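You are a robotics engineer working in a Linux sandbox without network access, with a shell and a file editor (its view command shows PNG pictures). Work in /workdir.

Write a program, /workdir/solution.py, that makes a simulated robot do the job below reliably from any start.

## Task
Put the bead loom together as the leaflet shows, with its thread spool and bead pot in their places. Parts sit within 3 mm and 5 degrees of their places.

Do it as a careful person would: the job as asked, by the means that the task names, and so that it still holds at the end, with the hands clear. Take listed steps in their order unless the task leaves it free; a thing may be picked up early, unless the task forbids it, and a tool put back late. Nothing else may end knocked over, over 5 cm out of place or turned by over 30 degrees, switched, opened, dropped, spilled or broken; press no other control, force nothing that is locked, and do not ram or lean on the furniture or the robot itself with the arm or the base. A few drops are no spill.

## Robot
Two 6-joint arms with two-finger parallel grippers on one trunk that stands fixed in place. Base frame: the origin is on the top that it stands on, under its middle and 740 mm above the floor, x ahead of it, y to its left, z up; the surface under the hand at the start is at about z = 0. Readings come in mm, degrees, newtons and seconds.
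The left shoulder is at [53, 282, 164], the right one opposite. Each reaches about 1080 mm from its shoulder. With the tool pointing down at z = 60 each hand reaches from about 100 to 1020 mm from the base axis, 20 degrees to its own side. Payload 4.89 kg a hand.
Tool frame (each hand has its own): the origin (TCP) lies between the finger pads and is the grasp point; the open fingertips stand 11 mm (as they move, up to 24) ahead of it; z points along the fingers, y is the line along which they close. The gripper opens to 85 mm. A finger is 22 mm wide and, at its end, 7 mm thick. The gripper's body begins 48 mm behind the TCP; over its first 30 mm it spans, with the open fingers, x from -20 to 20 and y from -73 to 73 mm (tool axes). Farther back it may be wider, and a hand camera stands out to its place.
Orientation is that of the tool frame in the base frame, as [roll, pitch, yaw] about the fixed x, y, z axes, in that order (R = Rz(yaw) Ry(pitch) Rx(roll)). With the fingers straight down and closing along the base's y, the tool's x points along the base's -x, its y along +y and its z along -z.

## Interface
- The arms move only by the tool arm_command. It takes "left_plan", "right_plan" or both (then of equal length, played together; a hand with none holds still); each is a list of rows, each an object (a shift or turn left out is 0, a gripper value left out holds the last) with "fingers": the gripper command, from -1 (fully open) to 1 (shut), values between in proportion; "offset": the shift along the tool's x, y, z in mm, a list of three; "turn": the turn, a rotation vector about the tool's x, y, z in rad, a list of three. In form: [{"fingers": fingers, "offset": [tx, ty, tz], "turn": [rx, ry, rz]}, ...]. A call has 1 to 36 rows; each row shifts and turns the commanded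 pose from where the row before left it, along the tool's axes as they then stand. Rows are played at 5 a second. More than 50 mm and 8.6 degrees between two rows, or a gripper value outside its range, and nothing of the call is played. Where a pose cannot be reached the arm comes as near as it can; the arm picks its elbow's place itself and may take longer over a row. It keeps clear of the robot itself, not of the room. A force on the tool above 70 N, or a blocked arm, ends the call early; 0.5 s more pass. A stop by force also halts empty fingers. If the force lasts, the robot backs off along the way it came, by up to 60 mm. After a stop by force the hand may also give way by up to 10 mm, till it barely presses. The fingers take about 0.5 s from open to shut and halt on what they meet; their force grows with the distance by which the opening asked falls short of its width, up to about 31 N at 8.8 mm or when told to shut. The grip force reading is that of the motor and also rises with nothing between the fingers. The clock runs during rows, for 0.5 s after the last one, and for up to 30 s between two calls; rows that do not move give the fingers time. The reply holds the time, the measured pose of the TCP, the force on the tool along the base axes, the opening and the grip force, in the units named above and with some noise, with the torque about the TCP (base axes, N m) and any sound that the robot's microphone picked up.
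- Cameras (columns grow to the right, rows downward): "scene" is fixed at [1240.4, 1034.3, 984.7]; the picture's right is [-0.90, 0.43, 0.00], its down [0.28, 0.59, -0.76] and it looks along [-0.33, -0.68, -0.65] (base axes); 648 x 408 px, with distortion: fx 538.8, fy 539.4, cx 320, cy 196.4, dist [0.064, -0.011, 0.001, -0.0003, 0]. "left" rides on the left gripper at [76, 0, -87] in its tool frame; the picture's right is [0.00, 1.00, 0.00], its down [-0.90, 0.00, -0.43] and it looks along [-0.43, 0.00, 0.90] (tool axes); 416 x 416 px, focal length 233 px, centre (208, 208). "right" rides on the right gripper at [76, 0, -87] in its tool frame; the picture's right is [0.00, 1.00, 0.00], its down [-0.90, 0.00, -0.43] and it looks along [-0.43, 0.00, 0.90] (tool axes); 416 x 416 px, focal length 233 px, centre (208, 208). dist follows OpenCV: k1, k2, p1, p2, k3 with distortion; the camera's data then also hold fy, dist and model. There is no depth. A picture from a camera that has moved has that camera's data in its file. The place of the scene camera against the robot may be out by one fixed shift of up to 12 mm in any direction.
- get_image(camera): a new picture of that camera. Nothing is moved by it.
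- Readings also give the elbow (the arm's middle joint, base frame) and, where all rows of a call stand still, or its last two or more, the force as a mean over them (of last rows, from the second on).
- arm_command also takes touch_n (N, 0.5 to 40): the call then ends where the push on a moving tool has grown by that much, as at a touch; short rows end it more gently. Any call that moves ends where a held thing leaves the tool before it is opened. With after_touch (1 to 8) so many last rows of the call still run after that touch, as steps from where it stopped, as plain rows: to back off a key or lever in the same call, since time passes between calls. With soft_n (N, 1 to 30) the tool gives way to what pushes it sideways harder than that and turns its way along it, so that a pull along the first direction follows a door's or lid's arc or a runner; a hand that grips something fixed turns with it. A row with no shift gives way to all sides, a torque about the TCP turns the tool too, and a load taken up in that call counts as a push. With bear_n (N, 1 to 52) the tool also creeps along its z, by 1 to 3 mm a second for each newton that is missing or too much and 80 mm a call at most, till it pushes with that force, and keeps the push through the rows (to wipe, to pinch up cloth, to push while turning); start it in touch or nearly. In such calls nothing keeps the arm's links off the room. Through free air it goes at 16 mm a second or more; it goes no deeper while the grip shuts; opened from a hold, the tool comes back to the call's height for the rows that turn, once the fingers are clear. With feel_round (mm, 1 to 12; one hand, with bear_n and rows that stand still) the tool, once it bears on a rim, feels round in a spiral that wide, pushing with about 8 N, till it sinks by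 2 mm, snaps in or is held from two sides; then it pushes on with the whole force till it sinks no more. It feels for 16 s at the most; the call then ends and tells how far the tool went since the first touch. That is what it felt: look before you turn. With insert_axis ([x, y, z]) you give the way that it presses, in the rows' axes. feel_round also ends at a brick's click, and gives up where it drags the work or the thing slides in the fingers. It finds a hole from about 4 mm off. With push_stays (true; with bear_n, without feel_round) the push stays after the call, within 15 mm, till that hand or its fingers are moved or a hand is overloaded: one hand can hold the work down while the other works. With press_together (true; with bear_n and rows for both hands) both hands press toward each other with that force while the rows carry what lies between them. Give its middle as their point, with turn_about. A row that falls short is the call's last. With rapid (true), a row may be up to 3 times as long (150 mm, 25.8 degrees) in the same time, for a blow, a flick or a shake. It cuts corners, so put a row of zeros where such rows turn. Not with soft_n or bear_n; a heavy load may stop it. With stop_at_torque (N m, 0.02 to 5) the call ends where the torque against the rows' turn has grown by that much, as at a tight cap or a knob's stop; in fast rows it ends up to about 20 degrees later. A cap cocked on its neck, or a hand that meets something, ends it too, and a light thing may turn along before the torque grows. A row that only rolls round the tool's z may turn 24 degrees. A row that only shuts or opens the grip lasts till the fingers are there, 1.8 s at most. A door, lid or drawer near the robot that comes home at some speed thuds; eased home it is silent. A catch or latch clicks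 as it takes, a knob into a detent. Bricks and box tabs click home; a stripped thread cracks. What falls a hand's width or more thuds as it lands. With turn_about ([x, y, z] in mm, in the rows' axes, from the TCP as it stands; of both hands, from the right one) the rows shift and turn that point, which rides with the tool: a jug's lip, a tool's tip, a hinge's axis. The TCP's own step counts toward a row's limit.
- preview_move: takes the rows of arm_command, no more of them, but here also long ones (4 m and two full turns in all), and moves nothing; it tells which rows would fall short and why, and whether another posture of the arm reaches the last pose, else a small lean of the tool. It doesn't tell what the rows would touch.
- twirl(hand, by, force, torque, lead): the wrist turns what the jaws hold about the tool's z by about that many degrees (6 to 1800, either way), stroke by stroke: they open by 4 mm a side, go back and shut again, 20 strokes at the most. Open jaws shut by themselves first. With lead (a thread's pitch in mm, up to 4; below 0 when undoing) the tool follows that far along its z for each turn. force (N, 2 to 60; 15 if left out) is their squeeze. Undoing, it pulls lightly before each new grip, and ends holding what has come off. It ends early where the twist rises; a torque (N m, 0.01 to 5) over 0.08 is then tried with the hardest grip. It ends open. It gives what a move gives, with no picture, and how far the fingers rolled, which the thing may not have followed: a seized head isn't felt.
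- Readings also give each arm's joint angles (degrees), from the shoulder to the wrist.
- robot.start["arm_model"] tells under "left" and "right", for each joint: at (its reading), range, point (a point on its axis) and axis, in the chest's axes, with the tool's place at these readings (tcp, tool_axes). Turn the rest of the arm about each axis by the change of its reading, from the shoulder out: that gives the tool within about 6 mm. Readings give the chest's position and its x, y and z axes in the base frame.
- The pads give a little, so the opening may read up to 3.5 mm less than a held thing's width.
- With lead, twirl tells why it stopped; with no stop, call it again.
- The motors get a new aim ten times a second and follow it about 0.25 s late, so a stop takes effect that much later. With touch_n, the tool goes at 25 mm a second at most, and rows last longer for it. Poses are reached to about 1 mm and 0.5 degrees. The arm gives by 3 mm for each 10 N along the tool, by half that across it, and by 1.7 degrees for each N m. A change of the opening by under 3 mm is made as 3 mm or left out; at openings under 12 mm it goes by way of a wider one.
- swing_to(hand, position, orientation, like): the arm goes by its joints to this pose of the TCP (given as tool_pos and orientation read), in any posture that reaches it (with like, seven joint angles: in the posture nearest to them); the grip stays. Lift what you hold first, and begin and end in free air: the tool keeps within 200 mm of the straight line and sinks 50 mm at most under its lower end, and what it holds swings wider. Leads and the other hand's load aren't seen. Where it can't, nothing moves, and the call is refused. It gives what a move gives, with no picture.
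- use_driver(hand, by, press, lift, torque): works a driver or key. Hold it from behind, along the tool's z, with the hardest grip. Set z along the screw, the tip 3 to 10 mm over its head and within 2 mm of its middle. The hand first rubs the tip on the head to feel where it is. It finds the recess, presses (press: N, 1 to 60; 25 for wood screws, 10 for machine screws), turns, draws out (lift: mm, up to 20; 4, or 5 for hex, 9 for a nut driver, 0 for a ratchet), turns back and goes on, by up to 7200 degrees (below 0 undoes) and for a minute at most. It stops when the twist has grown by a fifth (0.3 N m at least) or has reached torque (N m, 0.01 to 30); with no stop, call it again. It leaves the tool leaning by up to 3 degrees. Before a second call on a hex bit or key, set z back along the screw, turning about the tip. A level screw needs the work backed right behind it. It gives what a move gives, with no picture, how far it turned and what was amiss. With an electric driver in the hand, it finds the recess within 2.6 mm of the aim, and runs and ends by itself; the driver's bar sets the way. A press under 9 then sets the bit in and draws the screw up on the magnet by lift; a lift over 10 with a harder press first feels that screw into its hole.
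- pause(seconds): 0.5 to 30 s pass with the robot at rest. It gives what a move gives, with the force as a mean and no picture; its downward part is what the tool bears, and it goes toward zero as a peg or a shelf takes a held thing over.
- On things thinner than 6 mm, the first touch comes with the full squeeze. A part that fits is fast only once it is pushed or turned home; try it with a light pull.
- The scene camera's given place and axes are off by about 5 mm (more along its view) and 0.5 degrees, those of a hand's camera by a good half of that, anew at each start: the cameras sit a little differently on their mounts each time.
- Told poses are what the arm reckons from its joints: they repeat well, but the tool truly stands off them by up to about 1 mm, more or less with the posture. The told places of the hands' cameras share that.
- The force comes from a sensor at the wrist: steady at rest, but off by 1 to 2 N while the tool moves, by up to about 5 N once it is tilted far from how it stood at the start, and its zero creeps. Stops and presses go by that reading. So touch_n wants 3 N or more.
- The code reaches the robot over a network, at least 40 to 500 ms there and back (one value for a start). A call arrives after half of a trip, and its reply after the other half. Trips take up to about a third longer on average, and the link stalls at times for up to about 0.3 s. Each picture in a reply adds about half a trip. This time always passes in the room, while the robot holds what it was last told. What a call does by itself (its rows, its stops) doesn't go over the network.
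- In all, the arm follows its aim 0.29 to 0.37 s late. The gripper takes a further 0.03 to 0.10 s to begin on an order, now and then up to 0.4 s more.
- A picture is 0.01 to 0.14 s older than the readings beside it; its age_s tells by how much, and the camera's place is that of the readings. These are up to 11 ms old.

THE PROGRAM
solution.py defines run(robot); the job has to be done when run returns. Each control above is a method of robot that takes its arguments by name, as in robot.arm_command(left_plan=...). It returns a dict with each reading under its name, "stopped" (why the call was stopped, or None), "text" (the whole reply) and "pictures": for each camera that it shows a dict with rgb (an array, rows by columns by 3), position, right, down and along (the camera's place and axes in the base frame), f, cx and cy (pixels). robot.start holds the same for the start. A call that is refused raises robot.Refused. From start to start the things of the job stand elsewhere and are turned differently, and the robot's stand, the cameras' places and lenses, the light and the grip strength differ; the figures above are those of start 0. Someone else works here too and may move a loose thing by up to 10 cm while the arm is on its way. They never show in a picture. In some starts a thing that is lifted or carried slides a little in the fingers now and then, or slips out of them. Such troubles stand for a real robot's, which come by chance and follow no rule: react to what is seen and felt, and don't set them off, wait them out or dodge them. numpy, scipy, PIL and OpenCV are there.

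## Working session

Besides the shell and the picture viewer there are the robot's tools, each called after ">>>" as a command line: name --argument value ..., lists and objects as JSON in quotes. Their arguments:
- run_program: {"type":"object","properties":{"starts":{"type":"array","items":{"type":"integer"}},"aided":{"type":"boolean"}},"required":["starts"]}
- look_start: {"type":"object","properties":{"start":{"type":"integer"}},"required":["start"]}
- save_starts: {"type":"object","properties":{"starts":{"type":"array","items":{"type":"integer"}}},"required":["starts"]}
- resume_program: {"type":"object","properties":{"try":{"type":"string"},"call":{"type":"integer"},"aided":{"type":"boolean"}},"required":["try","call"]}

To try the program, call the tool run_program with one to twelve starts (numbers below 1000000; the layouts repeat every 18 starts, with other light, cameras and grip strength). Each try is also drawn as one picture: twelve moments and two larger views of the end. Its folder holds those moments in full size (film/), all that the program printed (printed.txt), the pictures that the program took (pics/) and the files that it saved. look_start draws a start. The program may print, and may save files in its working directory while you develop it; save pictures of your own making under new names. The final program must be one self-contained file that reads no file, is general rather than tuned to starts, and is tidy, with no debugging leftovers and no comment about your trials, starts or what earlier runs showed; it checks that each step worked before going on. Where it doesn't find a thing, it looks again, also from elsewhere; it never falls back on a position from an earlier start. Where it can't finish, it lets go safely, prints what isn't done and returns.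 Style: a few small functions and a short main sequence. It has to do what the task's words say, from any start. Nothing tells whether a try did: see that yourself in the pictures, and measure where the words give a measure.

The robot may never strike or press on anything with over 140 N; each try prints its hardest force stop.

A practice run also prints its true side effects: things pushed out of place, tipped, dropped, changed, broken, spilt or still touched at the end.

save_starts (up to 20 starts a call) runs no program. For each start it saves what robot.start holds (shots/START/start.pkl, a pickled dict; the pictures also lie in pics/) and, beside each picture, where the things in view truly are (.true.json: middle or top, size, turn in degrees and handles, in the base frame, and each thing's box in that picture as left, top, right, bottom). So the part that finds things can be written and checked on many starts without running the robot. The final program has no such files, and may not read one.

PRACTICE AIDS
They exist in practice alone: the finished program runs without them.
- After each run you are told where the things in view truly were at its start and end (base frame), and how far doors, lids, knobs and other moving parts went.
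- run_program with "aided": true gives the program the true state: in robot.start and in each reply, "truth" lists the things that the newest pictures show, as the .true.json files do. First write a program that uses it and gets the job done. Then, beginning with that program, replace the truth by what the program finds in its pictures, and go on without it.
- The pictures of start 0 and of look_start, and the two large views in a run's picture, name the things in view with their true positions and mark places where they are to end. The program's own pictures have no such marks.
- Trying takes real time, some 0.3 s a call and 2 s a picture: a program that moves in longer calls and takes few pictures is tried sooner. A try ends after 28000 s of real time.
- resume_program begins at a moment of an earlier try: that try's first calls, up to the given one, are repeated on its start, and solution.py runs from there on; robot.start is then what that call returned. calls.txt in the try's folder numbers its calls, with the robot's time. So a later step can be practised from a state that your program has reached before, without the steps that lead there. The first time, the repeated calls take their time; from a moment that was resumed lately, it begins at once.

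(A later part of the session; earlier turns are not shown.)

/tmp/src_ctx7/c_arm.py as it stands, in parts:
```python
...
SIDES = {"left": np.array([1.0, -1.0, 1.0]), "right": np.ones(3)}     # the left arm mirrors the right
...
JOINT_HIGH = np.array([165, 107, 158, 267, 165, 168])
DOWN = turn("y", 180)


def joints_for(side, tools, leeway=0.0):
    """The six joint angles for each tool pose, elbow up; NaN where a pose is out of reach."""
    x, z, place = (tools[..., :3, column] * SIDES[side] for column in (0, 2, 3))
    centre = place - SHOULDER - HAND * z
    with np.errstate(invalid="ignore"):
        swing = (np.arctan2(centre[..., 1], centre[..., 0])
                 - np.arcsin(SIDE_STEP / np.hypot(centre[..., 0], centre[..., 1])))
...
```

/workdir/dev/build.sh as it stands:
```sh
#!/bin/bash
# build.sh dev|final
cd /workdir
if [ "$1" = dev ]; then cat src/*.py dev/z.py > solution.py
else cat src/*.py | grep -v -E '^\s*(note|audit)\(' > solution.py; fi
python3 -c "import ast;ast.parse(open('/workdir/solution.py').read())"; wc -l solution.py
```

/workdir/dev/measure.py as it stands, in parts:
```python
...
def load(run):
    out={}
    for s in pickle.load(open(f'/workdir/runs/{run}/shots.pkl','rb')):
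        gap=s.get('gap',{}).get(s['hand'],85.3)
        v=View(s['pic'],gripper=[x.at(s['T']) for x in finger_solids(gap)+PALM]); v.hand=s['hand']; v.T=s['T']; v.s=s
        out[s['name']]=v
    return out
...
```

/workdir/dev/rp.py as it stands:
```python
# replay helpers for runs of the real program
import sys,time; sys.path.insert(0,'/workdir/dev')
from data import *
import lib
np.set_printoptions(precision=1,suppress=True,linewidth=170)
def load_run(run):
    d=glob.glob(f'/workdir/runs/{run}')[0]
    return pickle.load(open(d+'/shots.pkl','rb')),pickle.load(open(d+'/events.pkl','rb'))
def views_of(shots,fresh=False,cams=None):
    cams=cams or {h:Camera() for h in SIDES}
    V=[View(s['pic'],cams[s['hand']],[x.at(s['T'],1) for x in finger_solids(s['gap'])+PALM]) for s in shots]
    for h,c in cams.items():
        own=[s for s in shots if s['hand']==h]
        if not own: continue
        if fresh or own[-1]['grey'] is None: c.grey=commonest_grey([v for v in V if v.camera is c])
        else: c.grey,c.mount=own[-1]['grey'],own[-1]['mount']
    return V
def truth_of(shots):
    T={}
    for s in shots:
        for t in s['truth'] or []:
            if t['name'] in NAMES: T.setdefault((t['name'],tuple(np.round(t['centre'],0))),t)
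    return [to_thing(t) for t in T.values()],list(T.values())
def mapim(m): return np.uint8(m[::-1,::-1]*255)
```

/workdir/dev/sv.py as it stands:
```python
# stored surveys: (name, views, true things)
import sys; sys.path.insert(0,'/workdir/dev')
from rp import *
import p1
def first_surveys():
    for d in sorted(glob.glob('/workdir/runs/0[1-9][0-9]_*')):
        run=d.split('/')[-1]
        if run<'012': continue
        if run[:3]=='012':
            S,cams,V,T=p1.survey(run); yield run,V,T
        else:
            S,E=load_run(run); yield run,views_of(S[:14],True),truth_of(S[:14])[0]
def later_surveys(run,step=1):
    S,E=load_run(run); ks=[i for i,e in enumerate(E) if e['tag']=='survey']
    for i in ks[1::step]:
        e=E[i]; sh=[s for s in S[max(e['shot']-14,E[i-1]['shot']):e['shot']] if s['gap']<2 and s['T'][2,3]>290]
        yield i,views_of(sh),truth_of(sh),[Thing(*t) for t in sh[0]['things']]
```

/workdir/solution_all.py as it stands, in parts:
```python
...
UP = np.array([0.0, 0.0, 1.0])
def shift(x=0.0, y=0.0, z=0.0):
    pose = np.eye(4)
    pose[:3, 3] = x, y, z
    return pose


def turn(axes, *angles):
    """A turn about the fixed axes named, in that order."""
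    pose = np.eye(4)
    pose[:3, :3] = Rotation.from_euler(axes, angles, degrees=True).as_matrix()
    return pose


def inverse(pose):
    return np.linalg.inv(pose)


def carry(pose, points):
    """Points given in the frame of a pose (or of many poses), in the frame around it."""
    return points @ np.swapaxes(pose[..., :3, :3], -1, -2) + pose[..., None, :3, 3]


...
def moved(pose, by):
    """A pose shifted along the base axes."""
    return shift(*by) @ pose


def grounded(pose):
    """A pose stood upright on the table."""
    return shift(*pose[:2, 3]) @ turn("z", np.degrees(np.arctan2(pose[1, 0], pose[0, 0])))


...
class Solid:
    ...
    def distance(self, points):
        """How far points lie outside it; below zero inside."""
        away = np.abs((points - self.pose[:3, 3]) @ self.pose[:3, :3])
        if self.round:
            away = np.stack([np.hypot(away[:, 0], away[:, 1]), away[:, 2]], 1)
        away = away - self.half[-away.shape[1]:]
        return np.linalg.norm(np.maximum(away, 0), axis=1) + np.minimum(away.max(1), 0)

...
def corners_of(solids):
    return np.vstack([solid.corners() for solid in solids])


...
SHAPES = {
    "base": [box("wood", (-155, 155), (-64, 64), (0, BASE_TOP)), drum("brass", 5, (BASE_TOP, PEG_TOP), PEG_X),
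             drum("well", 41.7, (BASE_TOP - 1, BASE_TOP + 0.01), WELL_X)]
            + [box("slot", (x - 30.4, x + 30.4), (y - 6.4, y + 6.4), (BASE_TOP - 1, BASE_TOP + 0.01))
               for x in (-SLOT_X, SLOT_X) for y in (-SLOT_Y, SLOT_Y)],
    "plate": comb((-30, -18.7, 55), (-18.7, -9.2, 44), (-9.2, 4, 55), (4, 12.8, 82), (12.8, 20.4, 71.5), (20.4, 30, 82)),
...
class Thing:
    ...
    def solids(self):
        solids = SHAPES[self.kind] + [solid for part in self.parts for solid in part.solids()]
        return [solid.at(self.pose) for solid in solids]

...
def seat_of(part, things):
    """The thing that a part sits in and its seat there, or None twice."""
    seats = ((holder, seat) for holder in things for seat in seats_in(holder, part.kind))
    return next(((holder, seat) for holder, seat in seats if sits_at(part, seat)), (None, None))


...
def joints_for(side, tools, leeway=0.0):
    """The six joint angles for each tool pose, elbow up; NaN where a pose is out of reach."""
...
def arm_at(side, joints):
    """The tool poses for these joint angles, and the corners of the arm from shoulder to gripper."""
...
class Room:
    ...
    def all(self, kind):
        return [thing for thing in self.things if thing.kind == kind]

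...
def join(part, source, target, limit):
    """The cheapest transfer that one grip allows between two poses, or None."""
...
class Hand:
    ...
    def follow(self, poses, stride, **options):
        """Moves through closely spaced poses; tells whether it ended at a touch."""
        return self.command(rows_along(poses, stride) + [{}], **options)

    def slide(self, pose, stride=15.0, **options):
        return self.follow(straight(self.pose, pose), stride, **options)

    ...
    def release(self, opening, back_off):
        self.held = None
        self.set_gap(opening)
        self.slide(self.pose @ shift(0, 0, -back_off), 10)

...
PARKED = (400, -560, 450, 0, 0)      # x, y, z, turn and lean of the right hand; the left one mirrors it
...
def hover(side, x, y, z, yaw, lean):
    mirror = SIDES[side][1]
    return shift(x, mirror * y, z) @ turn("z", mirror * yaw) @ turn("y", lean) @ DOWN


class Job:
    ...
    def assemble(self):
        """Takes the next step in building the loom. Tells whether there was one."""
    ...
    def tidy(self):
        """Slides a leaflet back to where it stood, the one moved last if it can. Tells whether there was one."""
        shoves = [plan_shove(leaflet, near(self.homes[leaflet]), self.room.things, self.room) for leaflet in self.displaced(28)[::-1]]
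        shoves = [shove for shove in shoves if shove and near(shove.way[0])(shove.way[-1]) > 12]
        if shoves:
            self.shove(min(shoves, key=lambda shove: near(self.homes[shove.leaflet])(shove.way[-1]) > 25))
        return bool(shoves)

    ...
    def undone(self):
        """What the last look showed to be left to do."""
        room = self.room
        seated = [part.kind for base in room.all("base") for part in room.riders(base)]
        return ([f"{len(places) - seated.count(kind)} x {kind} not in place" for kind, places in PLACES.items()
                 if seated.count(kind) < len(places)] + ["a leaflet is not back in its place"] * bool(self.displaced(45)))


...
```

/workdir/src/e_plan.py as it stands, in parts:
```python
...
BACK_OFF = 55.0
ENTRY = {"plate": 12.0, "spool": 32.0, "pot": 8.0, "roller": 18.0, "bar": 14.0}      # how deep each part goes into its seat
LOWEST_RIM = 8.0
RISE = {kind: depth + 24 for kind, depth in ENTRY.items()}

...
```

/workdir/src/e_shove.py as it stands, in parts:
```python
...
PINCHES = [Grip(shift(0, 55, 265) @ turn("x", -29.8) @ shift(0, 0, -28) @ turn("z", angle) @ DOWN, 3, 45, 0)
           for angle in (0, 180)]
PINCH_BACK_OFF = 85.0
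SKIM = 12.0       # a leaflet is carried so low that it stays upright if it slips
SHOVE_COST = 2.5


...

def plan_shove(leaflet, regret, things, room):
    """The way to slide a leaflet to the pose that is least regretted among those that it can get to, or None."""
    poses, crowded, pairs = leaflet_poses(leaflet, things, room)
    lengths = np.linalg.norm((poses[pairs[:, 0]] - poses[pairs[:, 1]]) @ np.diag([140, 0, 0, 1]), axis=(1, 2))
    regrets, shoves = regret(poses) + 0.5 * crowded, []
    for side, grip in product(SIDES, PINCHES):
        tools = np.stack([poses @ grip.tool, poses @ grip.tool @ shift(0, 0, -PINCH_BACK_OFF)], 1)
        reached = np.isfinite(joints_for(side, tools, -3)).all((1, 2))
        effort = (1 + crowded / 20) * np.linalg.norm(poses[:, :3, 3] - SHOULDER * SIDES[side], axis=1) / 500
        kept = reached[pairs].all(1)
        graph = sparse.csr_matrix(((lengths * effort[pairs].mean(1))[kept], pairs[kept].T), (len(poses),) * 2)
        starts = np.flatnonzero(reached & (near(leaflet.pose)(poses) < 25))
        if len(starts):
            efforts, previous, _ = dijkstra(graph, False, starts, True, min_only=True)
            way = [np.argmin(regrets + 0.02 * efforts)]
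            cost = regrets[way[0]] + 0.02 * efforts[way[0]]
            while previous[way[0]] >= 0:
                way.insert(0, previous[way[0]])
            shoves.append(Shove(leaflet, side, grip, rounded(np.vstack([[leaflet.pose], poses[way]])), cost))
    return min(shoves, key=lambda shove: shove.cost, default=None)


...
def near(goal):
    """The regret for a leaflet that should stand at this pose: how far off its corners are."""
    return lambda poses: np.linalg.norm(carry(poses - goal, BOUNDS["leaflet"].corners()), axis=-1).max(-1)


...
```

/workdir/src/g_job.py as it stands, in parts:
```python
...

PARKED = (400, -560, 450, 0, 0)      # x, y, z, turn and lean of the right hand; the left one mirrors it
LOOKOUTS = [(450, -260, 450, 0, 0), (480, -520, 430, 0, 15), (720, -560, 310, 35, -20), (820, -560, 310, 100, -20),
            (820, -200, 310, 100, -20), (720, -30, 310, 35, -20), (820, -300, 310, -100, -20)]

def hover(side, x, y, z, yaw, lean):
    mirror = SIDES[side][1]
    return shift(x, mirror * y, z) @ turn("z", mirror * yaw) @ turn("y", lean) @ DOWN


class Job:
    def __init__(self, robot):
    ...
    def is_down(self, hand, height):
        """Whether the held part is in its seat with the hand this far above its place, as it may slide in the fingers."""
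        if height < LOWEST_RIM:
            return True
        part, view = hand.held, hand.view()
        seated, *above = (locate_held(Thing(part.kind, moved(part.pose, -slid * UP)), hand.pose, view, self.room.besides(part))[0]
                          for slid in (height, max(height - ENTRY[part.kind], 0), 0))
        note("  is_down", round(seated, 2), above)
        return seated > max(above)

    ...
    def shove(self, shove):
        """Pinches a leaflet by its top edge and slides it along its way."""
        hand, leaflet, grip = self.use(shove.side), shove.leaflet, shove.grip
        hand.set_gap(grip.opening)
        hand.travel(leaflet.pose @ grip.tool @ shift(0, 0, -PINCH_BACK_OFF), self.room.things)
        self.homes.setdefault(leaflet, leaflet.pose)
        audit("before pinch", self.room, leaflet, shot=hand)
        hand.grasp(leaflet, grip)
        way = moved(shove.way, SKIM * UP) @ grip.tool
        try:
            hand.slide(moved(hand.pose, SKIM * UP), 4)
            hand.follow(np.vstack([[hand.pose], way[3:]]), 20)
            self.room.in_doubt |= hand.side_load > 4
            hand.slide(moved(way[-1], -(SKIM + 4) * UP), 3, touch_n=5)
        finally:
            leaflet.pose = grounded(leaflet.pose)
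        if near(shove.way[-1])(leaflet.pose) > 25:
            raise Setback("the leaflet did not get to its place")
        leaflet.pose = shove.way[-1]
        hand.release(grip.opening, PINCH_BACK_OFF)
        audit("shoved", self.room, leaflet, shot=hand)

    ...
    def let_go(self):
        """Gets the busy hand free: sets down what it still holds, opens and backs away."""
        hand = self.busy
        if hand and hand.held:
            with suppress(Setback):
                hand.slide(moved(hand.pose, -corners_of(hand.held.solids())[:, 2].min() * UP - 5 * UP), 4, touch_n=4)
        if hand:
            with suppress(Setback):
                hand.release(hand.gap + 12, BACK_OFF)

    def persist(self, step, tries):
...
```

```bash
cd /workdir; cat dev/t1.py; echo ------; cat dev/t2.py; echo -----; cat dev/data.py
```

```text
# survey benchmark: first surveys from scratch, later ones from the belief of the time
import sys; sys.path.insert(0,'/workdir/dev')
from sv import *
M=[]; lib.note=lambda *a: M.append(a) if a[0] in('  find','  locate') else None
def report(name,room,T,t0):
    out=[];last=None
    for t in room.things:
        if t.kind!=last: out.append('|'+t.kind[:3]); last=t.kind
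        c=[x for x in T if x.kind==t.kind]
        if not c: out.append('?'); continue
        d,a=p1.err(t,T); m=[x for x in M if x[1]==t.kind and x[3] is not None]; m=min(m[::-1],key=lambda x:np.linalg.norm(Thing(t.kind,x[3]).middle-t.middle)//6)[2] if m else 0
        out.append('%.0f:%.0f/%.0f'%(100*m,np.linalg.norm(d),a)+'s'*bool(seat_of(t,room.things)[0])+'!!'*int(np.linalg.norm(d)>6 or a>8))
    print(name,' '.join(out),room.missing() or '','%.0fs'%(time.time()-t0),flush=True)
def fixz(T,raw):
    for t,r in zip(T,raw):
        if t.kind in('pot','spool'): t.pose[2,3]=r['centre'][2]-r['size'][2]/2
    return T
def setc(name,rgb,h,b):
    COLOURS[name]=(rgb,h,b); i=COLOUR_INDEX[name]; lib.COLOUR_HUES[i]=hues_of(rgb); lib.COLOUR_SPANS[i]=(h,h,b)
exec(os.environ.get("PRE","pass"))
if sys.argv[1]=='first':
    ims=[]
    for k,(run,V,T) in enumerate(first_surveys()):
        if len(sys.argv)>2 and not eval(sys.argv[2]): continue
        t0=time.time(); M.clear(); room=Room(); room.take_stock(V); report(run[-2:],room,T,t0)
        pickle.dump((room.top,room.ground,[(t.kind,t.pose) for t in room.things]),open(f'/tmp/room{run}.pkl','wb'))
else:
    for run in sys.argv[2:]:
        for i,V,(T,raw),B in later_surveys(run,int(sys.argv[1])):
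            t0=time.time(); M.clear(); room=Room(); room.things=B; room.top=table_top(V); room.ground=room.top; room.take_stock(V); report('%s/%d'%(run[-2:],i),room,fixz(T,raw),t0)
------
# rod finding alone, for colour variants
import sys; sys.path.insert(0,'/workdir/dev')
from sv import *
lib.note=lambda *a:None
def setc(name,rgb,h,b):
    COLOURS[name]=(rgb,h,b); i=COLOUR_INDEX[name]; lib.COLOUR_HUES[i]=hues_of(rgb); lib.COLOUR_SPANS[i]=(h,h,b)
exec(sys.argv[1]); out=[]; t0=time.time()
for run,V,T in first_surveys():
    if not os.path.exists(f'/tmp/room{run}.pkl'):
        room=Room(); room.take_stock(V); pickle.dump((room.top,room.ground,[(t.kind,t.pose) for t in room.things]),open(f'/tmp/room{run}.pkl','wb'))
    room=Room(); room.top,room.ground,th=pickle.load(open(f'/tmp/room{run}.pkl','rb')); room.things=[Thing(*t) for t in th if t[0]!='bar']
    fit({t:ON_TABLE for t in room.things if t.kind in('base','rest','leaflet')},V,room.things,calibrate=True)
    o=run[-2:]
    for _ in range(2):
        m,p=find(Thing('bar',np.eye(4)),V,room.things,room.top); d=min(np.linalg.norm(t.middle-p[:3,3]) for t in T if t.kind=='bar')
        o+=':%.0f'%(100*m)+'!!'*int(d>6)
        if m>FOUND: room.things.append(Thing('bar',p))
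    m,p=find(Thing('bar',np.eye(4)),V,room.things,room.top); o+='(%.0f)'%(100*m)
    out.append(o)
print(sys.argv[1],' '.join(out),'%.0fs'%(time.time()-t0))
-----
from lib import *
import json
NAMES={'loom base':'base','notched side plate':'plate','wooden roller':'roller','steel warp bar':'bar','purple thread spool':'spool','orange bead pot':'pot','leaflet':'leaflet','slotted stand':'stand','roller rest':'rest'}
def to_thing(t):
    k=NAMES[t['name']]; x,y,z=t['centre']; yaw=t['yaw']
    if k in('roller','bar'): return Thing(k,shift(x,y,z)@turn('z',yaw)@turn('x',90))
    if k=='plate': return Thing(k,shift(x,y,z-41)@turn('z',yaw+180))
    return Thing(k,shift(x,y,0)@turn('z',yaw))
def load(st):
    S=pickle.load(open(glob.glob(f'/workdir/runs/00[67]_start{st}/shots.pkl')[0],'rb'))
    T={}
    for s in S:
        for t in s['truth']:
            if t['name'] in NAMES: T.setdefault((t['name'],tuple(t['centre'])),t)
    return {s['name']:s for s in S},[to_thing(t) for t in T.values()],list(T.values())
if __name__=='__main__':
    for st in range(18,36):
        S,T,raw=load(st)
        print(st,len(S),[(t.kind,t.pose[:2,3].tolist(),r['yaw']) for t,r in zip(T,raw) if t.kind in('rest','stand')],len(T))
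```

```bash
cd /workdir; for f in c2 r2 h1; do echo "--- $f"; head -c 1800 dev/$f.py; done; ls dev; ls runs | tr '\n' ' ' | tail -c 1500; df -h /workdir | tail -1
```

```text
--- c2
# bar merits / errors in close-ups and surveys for colour variants
import sys; sys.path.insert(0,'/workdir/dev')
from rp import *
lib.note=lambda *a:None
def setc(name,rgb,h,b):
    COLOURS[name]=(rgb,h,b); i=COLOUR_INDEX[name]; lib.COLOUR_HUES[i]=hues_of(rgb); lib.COLOUR_SPANS[i]=(h,h,b)
exec(sys.argv[1])
rng=np.random.default_rng(0); R={}
for d in sorted(glob.glob('/workdir/runs/01[2-9]*')+glob.glob('/workdir/runs/02*')):
    name=d.split('/')[-1]
    try: S,E=load_run(name)
    except Exception: continue
    if 'things' not in S[0] or not S[0]['truth']: continue
    V=views_of(S); first=True
    for e in E:
        th=[Thing(k,p) for k,p in e['things']]; i=e['shot']-1
        if e['tag']=='survey' and first: first=False; sel=[t for t in th if t.kind=='bar']; vs=V[:i+1]; tr=[t for s in S[:i+1] for t in s['truth']]
        elif e['tag'] in('before grip','released') and th[e['which'][0]].kind=='bar': sel=[th[e['which'][0]]]; vs=[V[i]]; tr=S[i]['truth']
        else: continue
        for bar in sel:
            c=[t for t in tr if t['name']=='steel warp bar' and np.linalg.norm(t['centre']-bar.middle)<15]
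            if not c: continue
            t=c[0]; O=[x for x in th if x is not bar]; z=t['centre'][2]
            sp=in_seat('bar') if z>60 else ON_TABLE if z<6.5 else propped_up('bar')
            start=Thing('bar',nudged('bar',bar.pose,np.r_[rng.normal(size=2)*1.5,0,0,0,rng.normal()*0.02]))
            m,p=locate(start,vs,O,sp); a=(np.degrees(np.arctan2(p[1,2],p[0,2]))-t['yaw']+180)%180-90
            R.setdefault((e['tag'],'rest' if 6.5<z<60 else 'table' if z<60 else 'seat'),[]).append((m,np.linalg.norm(p[:2,3]-t['centre'][:2]),abs(p[2,3]-z),abs(a)))
print(sys.argv[1])
np.set_printoptions(precision=2)
for k,v in sorted(R.items()):
    v=np.array(v); print(' ',k,len(v--- r2
import sys; sys.path.insert(0,'/workdir/dev')
from sv import *
def nt(*a):
    print(*[np.r_[x[:3,3],x[:3,2]*100] if isinstance(x,np.ndarray) and x.shape==(4,4) else x for x in a])
want=dict(x.split(':') for x in sys.argv[1:]); ims=[]
for run,V,T in first_surveys():
    if run[-2:] not in want: continue
    kind=want[run[-2:]]; lib.note=lambda *a:None
    top,ground,th=pickle.load(open(f'/tmp/room{run}.pkl','rb')); th=[Thing(*t) for t in th]
    fit({t:ON_TABLE for t in th if t.kind in('base','rest','leaflet')},V,th,calibrate=True)
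    tr=max([t for t in T if t.kind==kind],key=lambda t:min([np.linalg.norm(t.middle-x.middle) for x in th if x.kind==kind])+t.middle[2])
    O=[t for t in th if not(t.kind==kind and np.linalg.norm(t.middle-tr.middle)<30)]
    lib.note=nt; nt(run,'truth',tr.pose)
    se=Search(tr,V,O); nt('at truth',*se.judged(tr.pose,propped_up(kind)))
    m,p=find(Thing(kind,np.eye(4)),V,O,top)
    for v in sorted(V,key=lambda v:np.linalg.norm(v.eye-tr.middle))[:4]:
        ims.append(overlay(v,[Thing(kind,p if m>.6 else tr.pose)],O,scale=5))
tile(ims,'/workdir/v/a.png',(380,300),4)
--- h1
# in-hand pivot estimates for held plates
import sys; sys.path.insert(0,'/workdir/dev')
from rp import *
lib.note=lambda *a:None
kind=sys.argv[1]
def about(tool,part,gap,shifts,turns):
    sp=leeway(shifts,turns,tool); lever=part.middle-carry(tool,np.array([[0,0,tip_ahead(gap)-9]]))[0]
    sp[:3,3:]=np.cross(sp[3:,3:].T,lever).T; return sp
for run in sys.argv[2:]:
  for d in sorted(glob.glob('/workdir/runs/'+run)):
    name=d.split('/')[-1]
    S,E=load_run(name); V=views_of(S); out=[]
    for e in E:
        if e['tag']!='aiming': continue
        i=e['shot']-1; s=S[i]
        if not s['held'] or s['held'][0]!=kind or 'things' not in s: continue
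        things=[Thing(k,p) for k,p in s['things']]; part=things[e['which'][0]]; others=[t for t in things if t is not part]
        t=min([t for t in s['truth'] if NAMES.get(t['name'])==kind],key=lambda t:np.linalg.norm(t['centre']-part.middle),default=None)
        if t is None: continue
        slid=part.middle[2]-t['centre'][2]; res=[]
        for dz in (0,slid) if abs(slid)>2 else (0,):
            p=Thing(kind,moved(part.pose,-dz*UP))
            m,pose=Search(p,[V[i]],others).fitted(p.pose,about(s['T'],p,s['gap'],(0,1.2,0),(0.4,3,0.4)))
            q=Thing(kind,pose); err=s['T'][:3,:3].T@(q.middle-t['centre']); th=np.degrees(step_between(s['T'],pose@inverse(p.pose)@s['T'])[4])
            res.append('%.1f(x%.1f m%.2f)'%(th,(q.middle-t['centre'])@pose[:3,0],m))
        out.append(('[s%.0f t%d '%(slid,t['tilt']) if abs(slid)>2 or t['tilt']>1 else '')+' '.join(res)+(']' if abs(slid)>2 or t['tilt']>1 else ''))
    print(name,' '.join(out),flush=True)
b.sh
b1.py
b2.py
build.sh
c1.py
c2.py
cover.py
data.py
dry.py
f1.py
f2.py
f3.py
f4.py
force.py
g1.py
h1.py
k0.py
k1.py
l1.py
lg.py
lib.py
measure.py
p1.py
p2.py
p3.py
p4.py
p5.py
p6.py
p7.py
p8.py
p9.py
pics.py
r1.py
r2.py
rect.py
rp.py
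s1.py
sheet.py
sv.py
t1.py
t2.py
x1.py
x2.py
x3.py
x4.py
x5.py
y1.py
y2.py
z.py
002_start1 003_start4 004_start4 005_start4 006_start18 006_start19 006_start20 006_start21 006_start22 006_start23 006_start24 006_start25 006_start26 006_start27 006_start28 006_start29 007_start30 007_start31 007_start32 007_start33 007_start34 007_start35 008_start4 009_start4 010_start4 011_start36 011_start37 011_start38 011_start39 011_start41 011_start42 012_start41 012_start42 012_start58 012_start61 012_start62 012_start63 012_start64 012_start65 013_start66 013_start67 014_start66 019_start72 019_start73 019_start74 019_start75 020_start76 020_start77 020_start78 020_start79 020_start91 020_start93 021_start80 021_start81 021_start82 021_start83 022_start84 022_start85 022_start86 022_start87 022_start88 022_start89 022_start95 022_start96 /dev/vda        252G  6.2G   76G   8% /
```

```bash
cd /workdir; cat dev/dry.py; python3 - <<'E'
import re
def sub(f,a,b):
    s=open(f).read(); assert s.count(a)==1,(f,a,s.count(a)); open(f,'w').write(s.replace(a,b))
sub('src/e_shove.py','''        reached = np.isfinite(joints_for(side, tools, -3)).all((1, 2))
''','''        joints = joints_for(side, tools, -3)
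        shoulders = carry(inverse(poses), arm_at(side, joints[:, 0])[1][:, :1])[:, 0]
        reached = np.isfinite(joints).all((1, 2)) & (SHAPES["leaflet"][0].distance(shoulders) > SHOULDER_ROOM)
''')
sub('src/e_shove.py','''SHOVE_COST = 2.5
''','''SHOULDER_ROOM = 105.0      # between the card and the middle of the upper arm's housing, which swings towards it
SHOVE_COST = 2.5
''')
sub('src/g_job.py','''        try:
            hand.slide(moved(hand.pose, SKIM * UP), 4)
            hand.follow(np.vstack([[hand.pose], way[3:]]), 20)
            self.room.in_doubt |= hand.side_load > 4
            hand.slide(moved(way[-1], -(SKIM + 4) * UP), 3, touch_n=5)
        finally:
            leaflet.pose = grounded(leaflet.pose)
        if near(shove.way[-1])(leaflet.pose) > 25:
''','''        hand.slide(moved(hand.pose, SKIM * UP), 4)
        hand.follow(np.vstack([[hand.pose], way[3:]]), 20)
        self.room.in_doubt |= hand.side_load > 4
        hand.slide(moved(way[-1], -(SKIM + 4) * UP), 3, touch_n=5)
        if near(shove.way[-1])(grounded(leaflet.pose)) > 25:
''')
sub('src/g_job.py','''                hand.slide(moved(hand.pose, -corners_of(hand.held.solids())[:, 2].min() * UP - 5 * UP), 4, touch_n=4)
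        if hand:
            with suppress(Setback):
                hand.release(hand.gap + 12, BACK_OFF)
''','''                hand.slide(moved(hand.pose, -hand.held.middle * UP), 4, touch_n=4)
        if hand:
            with suppress(Setback):
                hand.release(hand.gap + 12, BACK_OFF)
        for leaflet in self.room.all("leaflet"):
            leaflet.pose = grounded(leaflet.pose)
''')
sub('src/g_job.py','''        if height < LOWEST_RIM:
            return True
        part, view = hand.held, hand.view()
''','''        if height > MOST_SLIP[hand.held.kind]:
            return False
        if height < LOWEST_RIM:
            return True
        part, view = hand.held, hand.view()
''')
sub('src/e_plan.py','''LOWEST_RIM = 8.0
''','''MOST_SLIP = {"plate": 20.0, "spool": 25.0, "pot": 16.0, "roller": 3.0, "bar": 3.0}      # in the fingers, for a part still to go in
LOWEST_RIM = 8.0
''')
E
```

```text
import sys,pickle,numpy as np,os,json,glob
ns={'__name__':'x'}
src=open('/workdir/solution.py').read(); os.makedirs('/tmp/dry'+sys.argv[1],exist_ok=True); os.chdir('/tmp/dry'+sys.argv[1])
exec(compile(src,'/workdir/solution.py','exec'),ns)
from scipy.spatial.transform import Rotation
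st=int(sys.argv[1])%18
S=pickle.load(open(glob.glob(f'/workdir/runs/00[67]_start{st+18}/shots.pkl')[0],'rb'))
TR=list({(t['name'],tuple(t['centre'])):t for s in S for t in s['truth']}.values())
class Fake:
    def __init__(s):
        s.start=pickle.load(open(f'/workdir/shots/{st}/start.pkl','rb')); s.r=dict(s.start)
        s.T={h:ns['shift'](*s.start[h+'_tool_pos'])@ns['turn']('xyz',*s.start[h+'_orientation']) for h in('left','right')}
    def arm_command(s,**k):
        for h in s.T:
            assert len(k.get(h+'_plan',[]))<=36
            for row in k.get(h+'_plan',[]):
                st=np.r_[row.get('offset',[0,0,0]),row.get('turn',[0,0,0])]
                assert np.linalg.norm(st[:3])<50 and np.linalg.norm(st[3:])<0.15,st
                s.T[h]=s.T[h]@ns['step_pose'](st)
                if 'fingers' in row: s.r[h+'_finger_gap']=42.5*(1-row['fingers'])
                if not np.isfinite(ns['joints_for'](h,s.T[h],5)).all(): print('reach',h,s.T[h][:3,3])
                s.r['time']+=.2
            s.r[h+'_tool_pos']=s.T[h][:3,3]; s.r[h+'_orientation']=Rotation.from_matrix(s.T[h][:3,:3]).as_euler('xyz',degrees=True)
        s.r['time']+=1; s.r['stopped']=None; s.r['text']=''
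        return dict(s.r)
    def get_image(s,camera): return dict(s.r,truth=TR)
    def pause(s,seconds): return s.r
ns['run'](Fake())
```

```bash
cd /workdir; cat > dev/q1.py <<'E'
# plan-only rehearsal from each stored first survey
import sys; sys.path.insert(0,'/workdir/dev')
from rp import *
lib.note=lambda *a:None
exec(os.environ.get('PRE','pass'),lib.__dict__)
runs={}
for d in sorted(glob.glob('/workdir/runs/0[12][0-9]_*'))[::-1]:
    if d.split('/')[-1][:3]>='012': runs.setdefault(int(d.split('start')[1])%18,d)
class R: start={}
for lay,d in sorted(runs.items()):
    if not eval(sys.argv[1]): continue
    E=pickle.load(open(d+'/events.pkl','rb')); e=[e for e in E if e['tag']=='survey' and len(e['things'])==15][0]
    job=Job(R); room=job.room; room.things=[Thing(*t) for t in e['things']]; room.top,room.ground=e['top'],e['ground']; out=[]; t0=time.time()
    def transfer(t): t.part.pose=t.target; out.append('%s%s%.0f'%(t.part.kind[:2],t.side[0].upper(),t.cost)+'*'*(not seat_of(t.part,room.things)[0]))
    def shove(s):
        job.homes.setdefault(s.leaflet,s.leaflet.pose); s.leaflet.pose=s.way[-1]
        o='left' if s.side=='right' else 'right'
        h=arm_at(o,joints_for(o,hover(o,*PARKED)))[1][:1]
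        dmin=SHAPES['leaflet'][0].distance(carry(inverse(s.way),h)[:,0]).min()
        out.append('[%s %.0f,%.0f%s]'%(s.side[0],*s.way[-1][:2,3],' o%.0f'%dmin if dmin<150 else ''))
    job.transfer,job.shove=transfer,shove
    for _ in range(30):
        if not job.assemble(): break
    for _ in range(10):
        if not job.tidy(): break
    print(lay,d[-2:],' '.join(out),job.undone() or '',[round(near(h)(l.pose)) for l,h in job.homes.items()],'%.0fs'%(time.time()-t0),flush=True)
E
export OMP_NUM_THREADS=1; (python3 dev/q1.py 'lay%2==0' > /tmp/q0.txt 2>&1 &) ; timeout 570 python3 dev/q1.py 'lay%2==1' > /tmp/q1.txt 2>&1; cat /tmp/q0.txt /tmp/q1.txt
```

```text
0 72 plR0 plR0 plR1 [r 401,-528] plR4 spR2 poR2 roR2 [l 405,505] roL12 baL4 baL9 [l 555,185] [r 551,-268]  [0, 0] 47s
2 74 plR0 [r 403,-471] plR2 plR4 [l 403,554] plR5 spR0 poL0 roL1 roL9 baL4 baL6 [l 553,234] [r 573,-221]  [0, 0] 47s
4 76 plR0 plR3 plR3 [l 404,554] [l 566,299] plR5 spR1 poR0 [l 536,-261] roL1 roL3 baL4 baL5 [l 554,234]  [0, 0] 60s
6 96 plR0 plR0 plR0 [r 410,-568] plR2 spR0 poR2 roR7 [l 415,455] roL14 baL4 [l 555,135] baL8 [r 540,-338]  [0, 0] 50s
8 80 plR0 plR0 [l 403,605] [l 542,316] plR3 plR5 spR1 poL2 roL1 [l 512,-184] roL6 baL4 baL6 [l 553,285]  [0, 0] 55s
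10 82 plR0 plR0 plR8 [l 403,505] [l 535,225] plR3 spR1 poR0 roL3 [r 405,-525] roL3 baL3 [l 553,185] baL8 [r 515,-285]  [0, 0] 68s
12 84 plR0 plR0 plR2 [r 404,-419] plR5 spR0 poL2 roL1 [l 403,605] roL3 baL4 baL4 [l 553,285] [r 544,-219]  [0, 0] 43s
14 86 plR0 [l 405,605] plL3 plL5 [l 552,315] plR4 spR1 poL1 [l 412,-425 o95] roL1 roL2 baL4 baL4 [r 542,-175] [l 555,285]  [0, 0] 61s
16 88 plR0 plR1 plR1 [l 404,554] [l 541,274] plR1 spR1 [l 411,-476 o135] poL1 roL1 roL2 baL4 baL4 [r 521,-236] [l 554,234]  [0, 0] 46s
1 91 plR0 plR0 plR2 [r 400,-523] plR1 spR0 poL2 [l 404,505] roL2 roL9 baL4 baL5 [l 554,185] [r 570,-303]  [0, 0] 43s
3 93 plR0 plR0 plR1 [r 409,-524] plR3 spR0 poR2 roL3 roR6 baL4 [l 404,505] baL5 [l 554,185] [r 549,-264]  [0, 0] 49s
5 95 plR0 plR1 plR3 [l 403,605] plL5 spL0 poL0 roL1 roL5 baL4 baL8 [l 553,285]  [0] 41s
7 79 plR0 plR0 plR0 plR4 spR0 poR0 [l 414,454] roL1 roL7 baL5 baL8 [l 554,134]  [0] 42s
9 81 plR0 plR1 plR2 [l 404,555] [l 533,279] plR4 spR0 poR2 roL3 [l 403,-471 o126] roL6 baL4 baL5 [r 563,-231] [l 554,235]  [0, 0] 54s
11 83 plR0 plR0 plR0 plR2 [r 404,-573] spR1 poR0 roL3 [l 414,455] roL7 [l 554,135] baL4 [l 414,455] baR18 [l 554,135] [r 534,-323]  [0, 0] 76s
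13 85 plR0 plR0 plR2 plR5 spR2 [l 403,555] poL1 roL1 [l 553,235] roL12* [l 403,555] roL5 baL4 baL6 [l 553,235]  [0] 93s
15 87 plR0 plR0 plR2 plR4 spR0 [l 413,454] poL0 roL5 roL15 baL6 [l 553,134] baL6  [0] 49s
17 89 plR1 [r 404,-473] plR4 plR5 [l 404,554] plL6 spR1 poR1 roL2 roR4 baL4 baL11 [l 554,234] [r 584,-233]  [0, 0] 57s
```

```bash
cd /workdir; python3 - <<'E'
def sub(f,a,b):
    s=open(f).read(); assert s.count(a)==1,(f,a,s.count(a)); open(f,'w').write(s.replace(a,b))
sub('src/e_shove.py','''    for side, grip in product(SIDES, PINCHES):
        tools = np.stack([poses @ grip.tool, poses @ grip.tool @ shift(0, 0, -PINCH_BACK_OFF)], 1)
        joints = joints_for(side, tools, -3)
        shoulders = carry(inverse(poses), arm_at(side, joints[:, 0])[1][:, :1])[:, 0]
        reached = np.isfinite(joints).all((1, 2)) & (SHAPES["leaflet"][0].distance(shoulders) > SHOULDER_ROOM)
''','''    clear = np.all([clear_of_shoulder(poses, side, hover(side, *PARKED)) for side in SIDES], 0)
    for side, grip in product(SIDES, PINCHES):
        tools = poses @ grip.tool
        reached = np.isfinite(joints_for(side, np.stack([tools, tools @ shift(0, 0, -PINCH_BACK_OFF)]), -3)).all((0, 2))
        reached &= clear & clear_of_shoulder(poses, side, tools)
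''')
sub('src/e_shove.py','''def plan_shove(''','''def clear_of_shoulder(poses, side, tools):
    """Whether a leaflet at these poses clears the upper arm's housing, which swings forward as the hand goes outward."""
    housings = arm_at(side, joints_for(side, tools, 12))[1][..., :1, :]
    return SHAPES["leaflet"][0].distance(carry(inverse(poses), housings)[:, 0]) > 105


def plan_shove(''')
sub('src/e_shove.py','''SHOULDER_ROOM = 105.0      # between the card and the middle of the upper arm's housing, which swings towards it
''','')
sub('src/g_job.py','''PARKED = (400, -560, 450, 0, 0)      # x, y, z, turn and lean of the right hand; the left one mirrors it
''','')
sub('src/g_job.py','''def hover(side, x, y, z, yaw, lean):
    mirror = SIDES[side][1]
    return shift(x, mirror * y, z) @ turn("z", mirror * yaw) @ turn("y", lean) @ DOWN


''','')
sub('src/c_arm.py','''DOWN = turn("y", 180)
''','''DOWN = turn("y", 180)
PARKED = (400, -560, 450, 0, 0)


def hover(side, x, y, z, yaw, lean):
    """The pose of a hand that points down; the numbers are those of the right hand."""
    mirror = SIDES[side][1]
    return shift(x, mirror * y, z) @ turn("z", mirror * yaw) @ turn("y", lean) @ DOWN
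''')
sub('dev/q1.py',"out.append('[%s %.0f,%.0f%s]'%(s.side[0],*s.way[-1][:2,3],","out.append('[%s %.0f,%.0f,%.0f%s]'%(s.side[0],*s.way[-1][:2,3],np.degrees(np.arctan2(s.way[-1][1,0],s.way[-1][0,0])),")
E
export OMP_NUM_THREADS=1; (python3 dev/q1.py 'lay in(6,14,16,2)' > /tmp/q0.txt 2>&1 &) ; timeout 570 python3 dev/q1.py 'lay in(9,11,7,15)' > /tmp/q1.txt 2>&1; cat /tmp/q0.txt /tmp/q1.txt; grep -h -A12 "PLAN.*41[0-9].*45[0-9]\.[0-9]\])" runs/020_start7[78]/log.txt runs/02*87/log.txt runs/02*83/log.txt| grep -E " 3[0-9] \{\}" | cut -c1-100
```

```text
2 74 plR0 [r 403,-471,-3] plR2 plR4 [l 403,554,-160] plR5 spR0 poL0 roL1 roL9 baL4 baL6 [l 553,234,-90] [r 573,-221,92]  [0, 0] 48s
6 96 plR0 plR0 plR0 [r 410,-568,-4] plR2 spR0 poR2 roR7 [l 445,455,-160] roL11* roL1 baL4 [l 555,135,-90] baL8 [r 540,-338,86]  [0, 0] 69s
14 86 plR0 [l 405,605,20] plL3 plL5 [l 552,315,52] plR4 spR1 poL1 [l 432,-425,-3 o106] roL1 roL2 baL4 baL4 [r 542,-175,92] [l 555,285,-90]  [0, 0] 58s
7 79 plR0 plR0 plR0 plR4 spR0 poR0 [l 444,454,-160] roL1 roL8 baL5 baL7 [l 554,134,-90]  [0] 40s
9 81 plR0 plR1 plR2 [l 404,555,20] [l 533,279,56] plR4 spR0 poR2 roL3 [l 403,-471,-4 o126] roL6 baL4 baL5 [r 563,-231,81] [l 554,235,-90]  [0, 0] 50s
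11 83 plR0 plR0 plR0 plR2 [r 404,-573,1] spR1 poR0 roL3 [l 444,455,-160] roL7 [l 554,135,-90] baL4 [l 444,455,-160] baR18 [l 554,135,-90] [r 534,-323,91]  [0, 0] 74s
15 87 plR0 plR0 plR2 plR4 spR0 [l 443,454,-160] poL0 roL5 [l 553,134,-90] roL14 baL4 baL6  [0] 45s
 626 left 624.4 36 {} [428.9 417.2 254. ] 2.8 [0.9, -0.3, -3.3] 
 677 left 674.7 36 {} [427.6 416.3 253.8] 2.9 [-1.4, 0.0, -2.2] 
 751 left 733.3 36 {} [429.6 417.2 253.6] 2.9 [0.8, 0.1, -1.2] 
```

```bash
cd /workdir; sed -i 's/\[:, 0\]) > 105/[:, 0]) > 87/' src/e_shove.py; export OMP_NUM_THREADS=1; (python3 dev/q1.py 'lay in(6,14,16)' > /tmp/q0.txt 2>&1 &) ; timeout 570 python3 dev/q1.py 'lay in(11,7,15)' > /tmp/q1.txt 2>&1; cat /tmp/q0.txt /tmp/q1.txt; for r in 022_start86 022_start88 021_start81; do echo $r; grep -A9 "before pinch" runs/$r/log.txt | grep -E " (1[5-9]|[2-9][0-9]) \{\}" | cut -c1-100; done
```

```text
6 96 plR0 plR0 plR0 [r 410,-568,-4] plR2 spR0 poR2 roR7 [l 425,455,-160] roL10* roL1 baL4 [l 555,135,-90] baL8 [r 540,-338,86]  [0, 0] 63s
14 86 plR0 [l 405,605,20] plL3 plL5 [l 552,315,52] plR4 spR1 poL1 [l 412,-425,-3 o95] roL1 roL2 baL4 baL4 [r 542,-175,92] [l 555,285,-90]  [0, 0] 58s
7 79 plR0 plR0 plR0 plR4 spR0 poR0 [l 424,454,-160] roL1 roL7 baL5 baL7 [l 554,134,-90]  [0] 37s
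11 83 plR0 plR0 plR0 plR2 [r 404,-573,1] spR1 poR0 roL3 [l 424,455,-160] roL7 [l 554,135,-90] baL4 [l 424,455,-160] baR18 [l 554,135,-90] [r 534,-323,91]  [0, 0] 69s
15 87 plR0 plR0 plR2 plR4 spR0 [l 423,454,-160] poL0 roL5 roL15 baL5 [l 553,134,-90] baL6  [0] 48s
022_start86
 350 left 154.3 38 {} [390.1 640.2 252.8] 2.9 [-1.4, -0.4, -1.9] 
 351 left 155.4 38 {} [389.6 642.4 252.6] 2.9 [-2.6, 0.0, -2.2] 
 414 left 270.4 35 {} [517.3 340.4 253.9] 2.9 [-1.8, 1.5, -2.1] 
 515 left 450.0 35 {} [ 501.9 -176.   252.1] 2.9 [-1.1, 1.7, -1.7] 
 624 left 652.3 38 {} [591.3 289.9 255.1] 2.9 [1.5, -1.1, -3.4] 
 624 left 653.4 38 {} [595.7 284.7 255.9] 2.9 [2.2, -1.6, -3.9] 
022_start88
 405 left 233.4 38 {} [390.3 589.8 254.2] 2.7 [-1.7, -1.2, -5.0] 
 406 left 234.5 38 {} [389.4 592.  255. ] 2.7 [-1.3, -1.4, -5.1] 
 424 left 270.9 35 {} [507.6 295.2 253.9] 2.7 [0.0, -0.7, -4.7] 
 491 left 394.1 58 {} [ 472.3 -300.5  253.6] 2.7 [0.0, -0.1, -4.6] 
 493 left 399.2 58 {} [ 412.3 -434.9  253.3] 2.7 [-2.3, -0.9, -4.6] 
 700 right 739.7 32 {} [ 477.9 -240.6  251.9] 2.7 [0.5, -1.3, -2.1] 
 713 left 771.7 38 {} [589.3 240.  253.6] 2.7 [-2.0, -0.7, -2.1] 
 713 left 772.9 38 {} [594.5 235.3 253.8] 2.7 [-1.3, -1.2, -2.0] 
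021_start81
 668 right 754.3 28 {} [ 414.2 -430.1  252.6] 2.7 [0.0, 0.3, -2.9] 
1205 left 1702.7 38 {} [389.5 591.1 254.9] 2.7 [0.4, -1.0, -2.3] 
1205 left 1704.2 38 {} [388.2 593.3 254.4] 2.7 [0.5, -0.1, -1.8] 
1327 left 1917.3 38 {} [591.  239.  252.2] 2.7 [0.7, -0.1, -3.7] 
1328 left 1918.8 38 {} [595.4 234.4 252.3] 2.7 [-0.2, -0.3, -3.8] 
1343 right 1953.9 29 {} [ 522.8 -225.9  252.1] 2.7 [0.0, 0.7, -2.2] 
```

```bash
cd /workdir; dev/build.sh dev
```

```text
1789 solution.py
```

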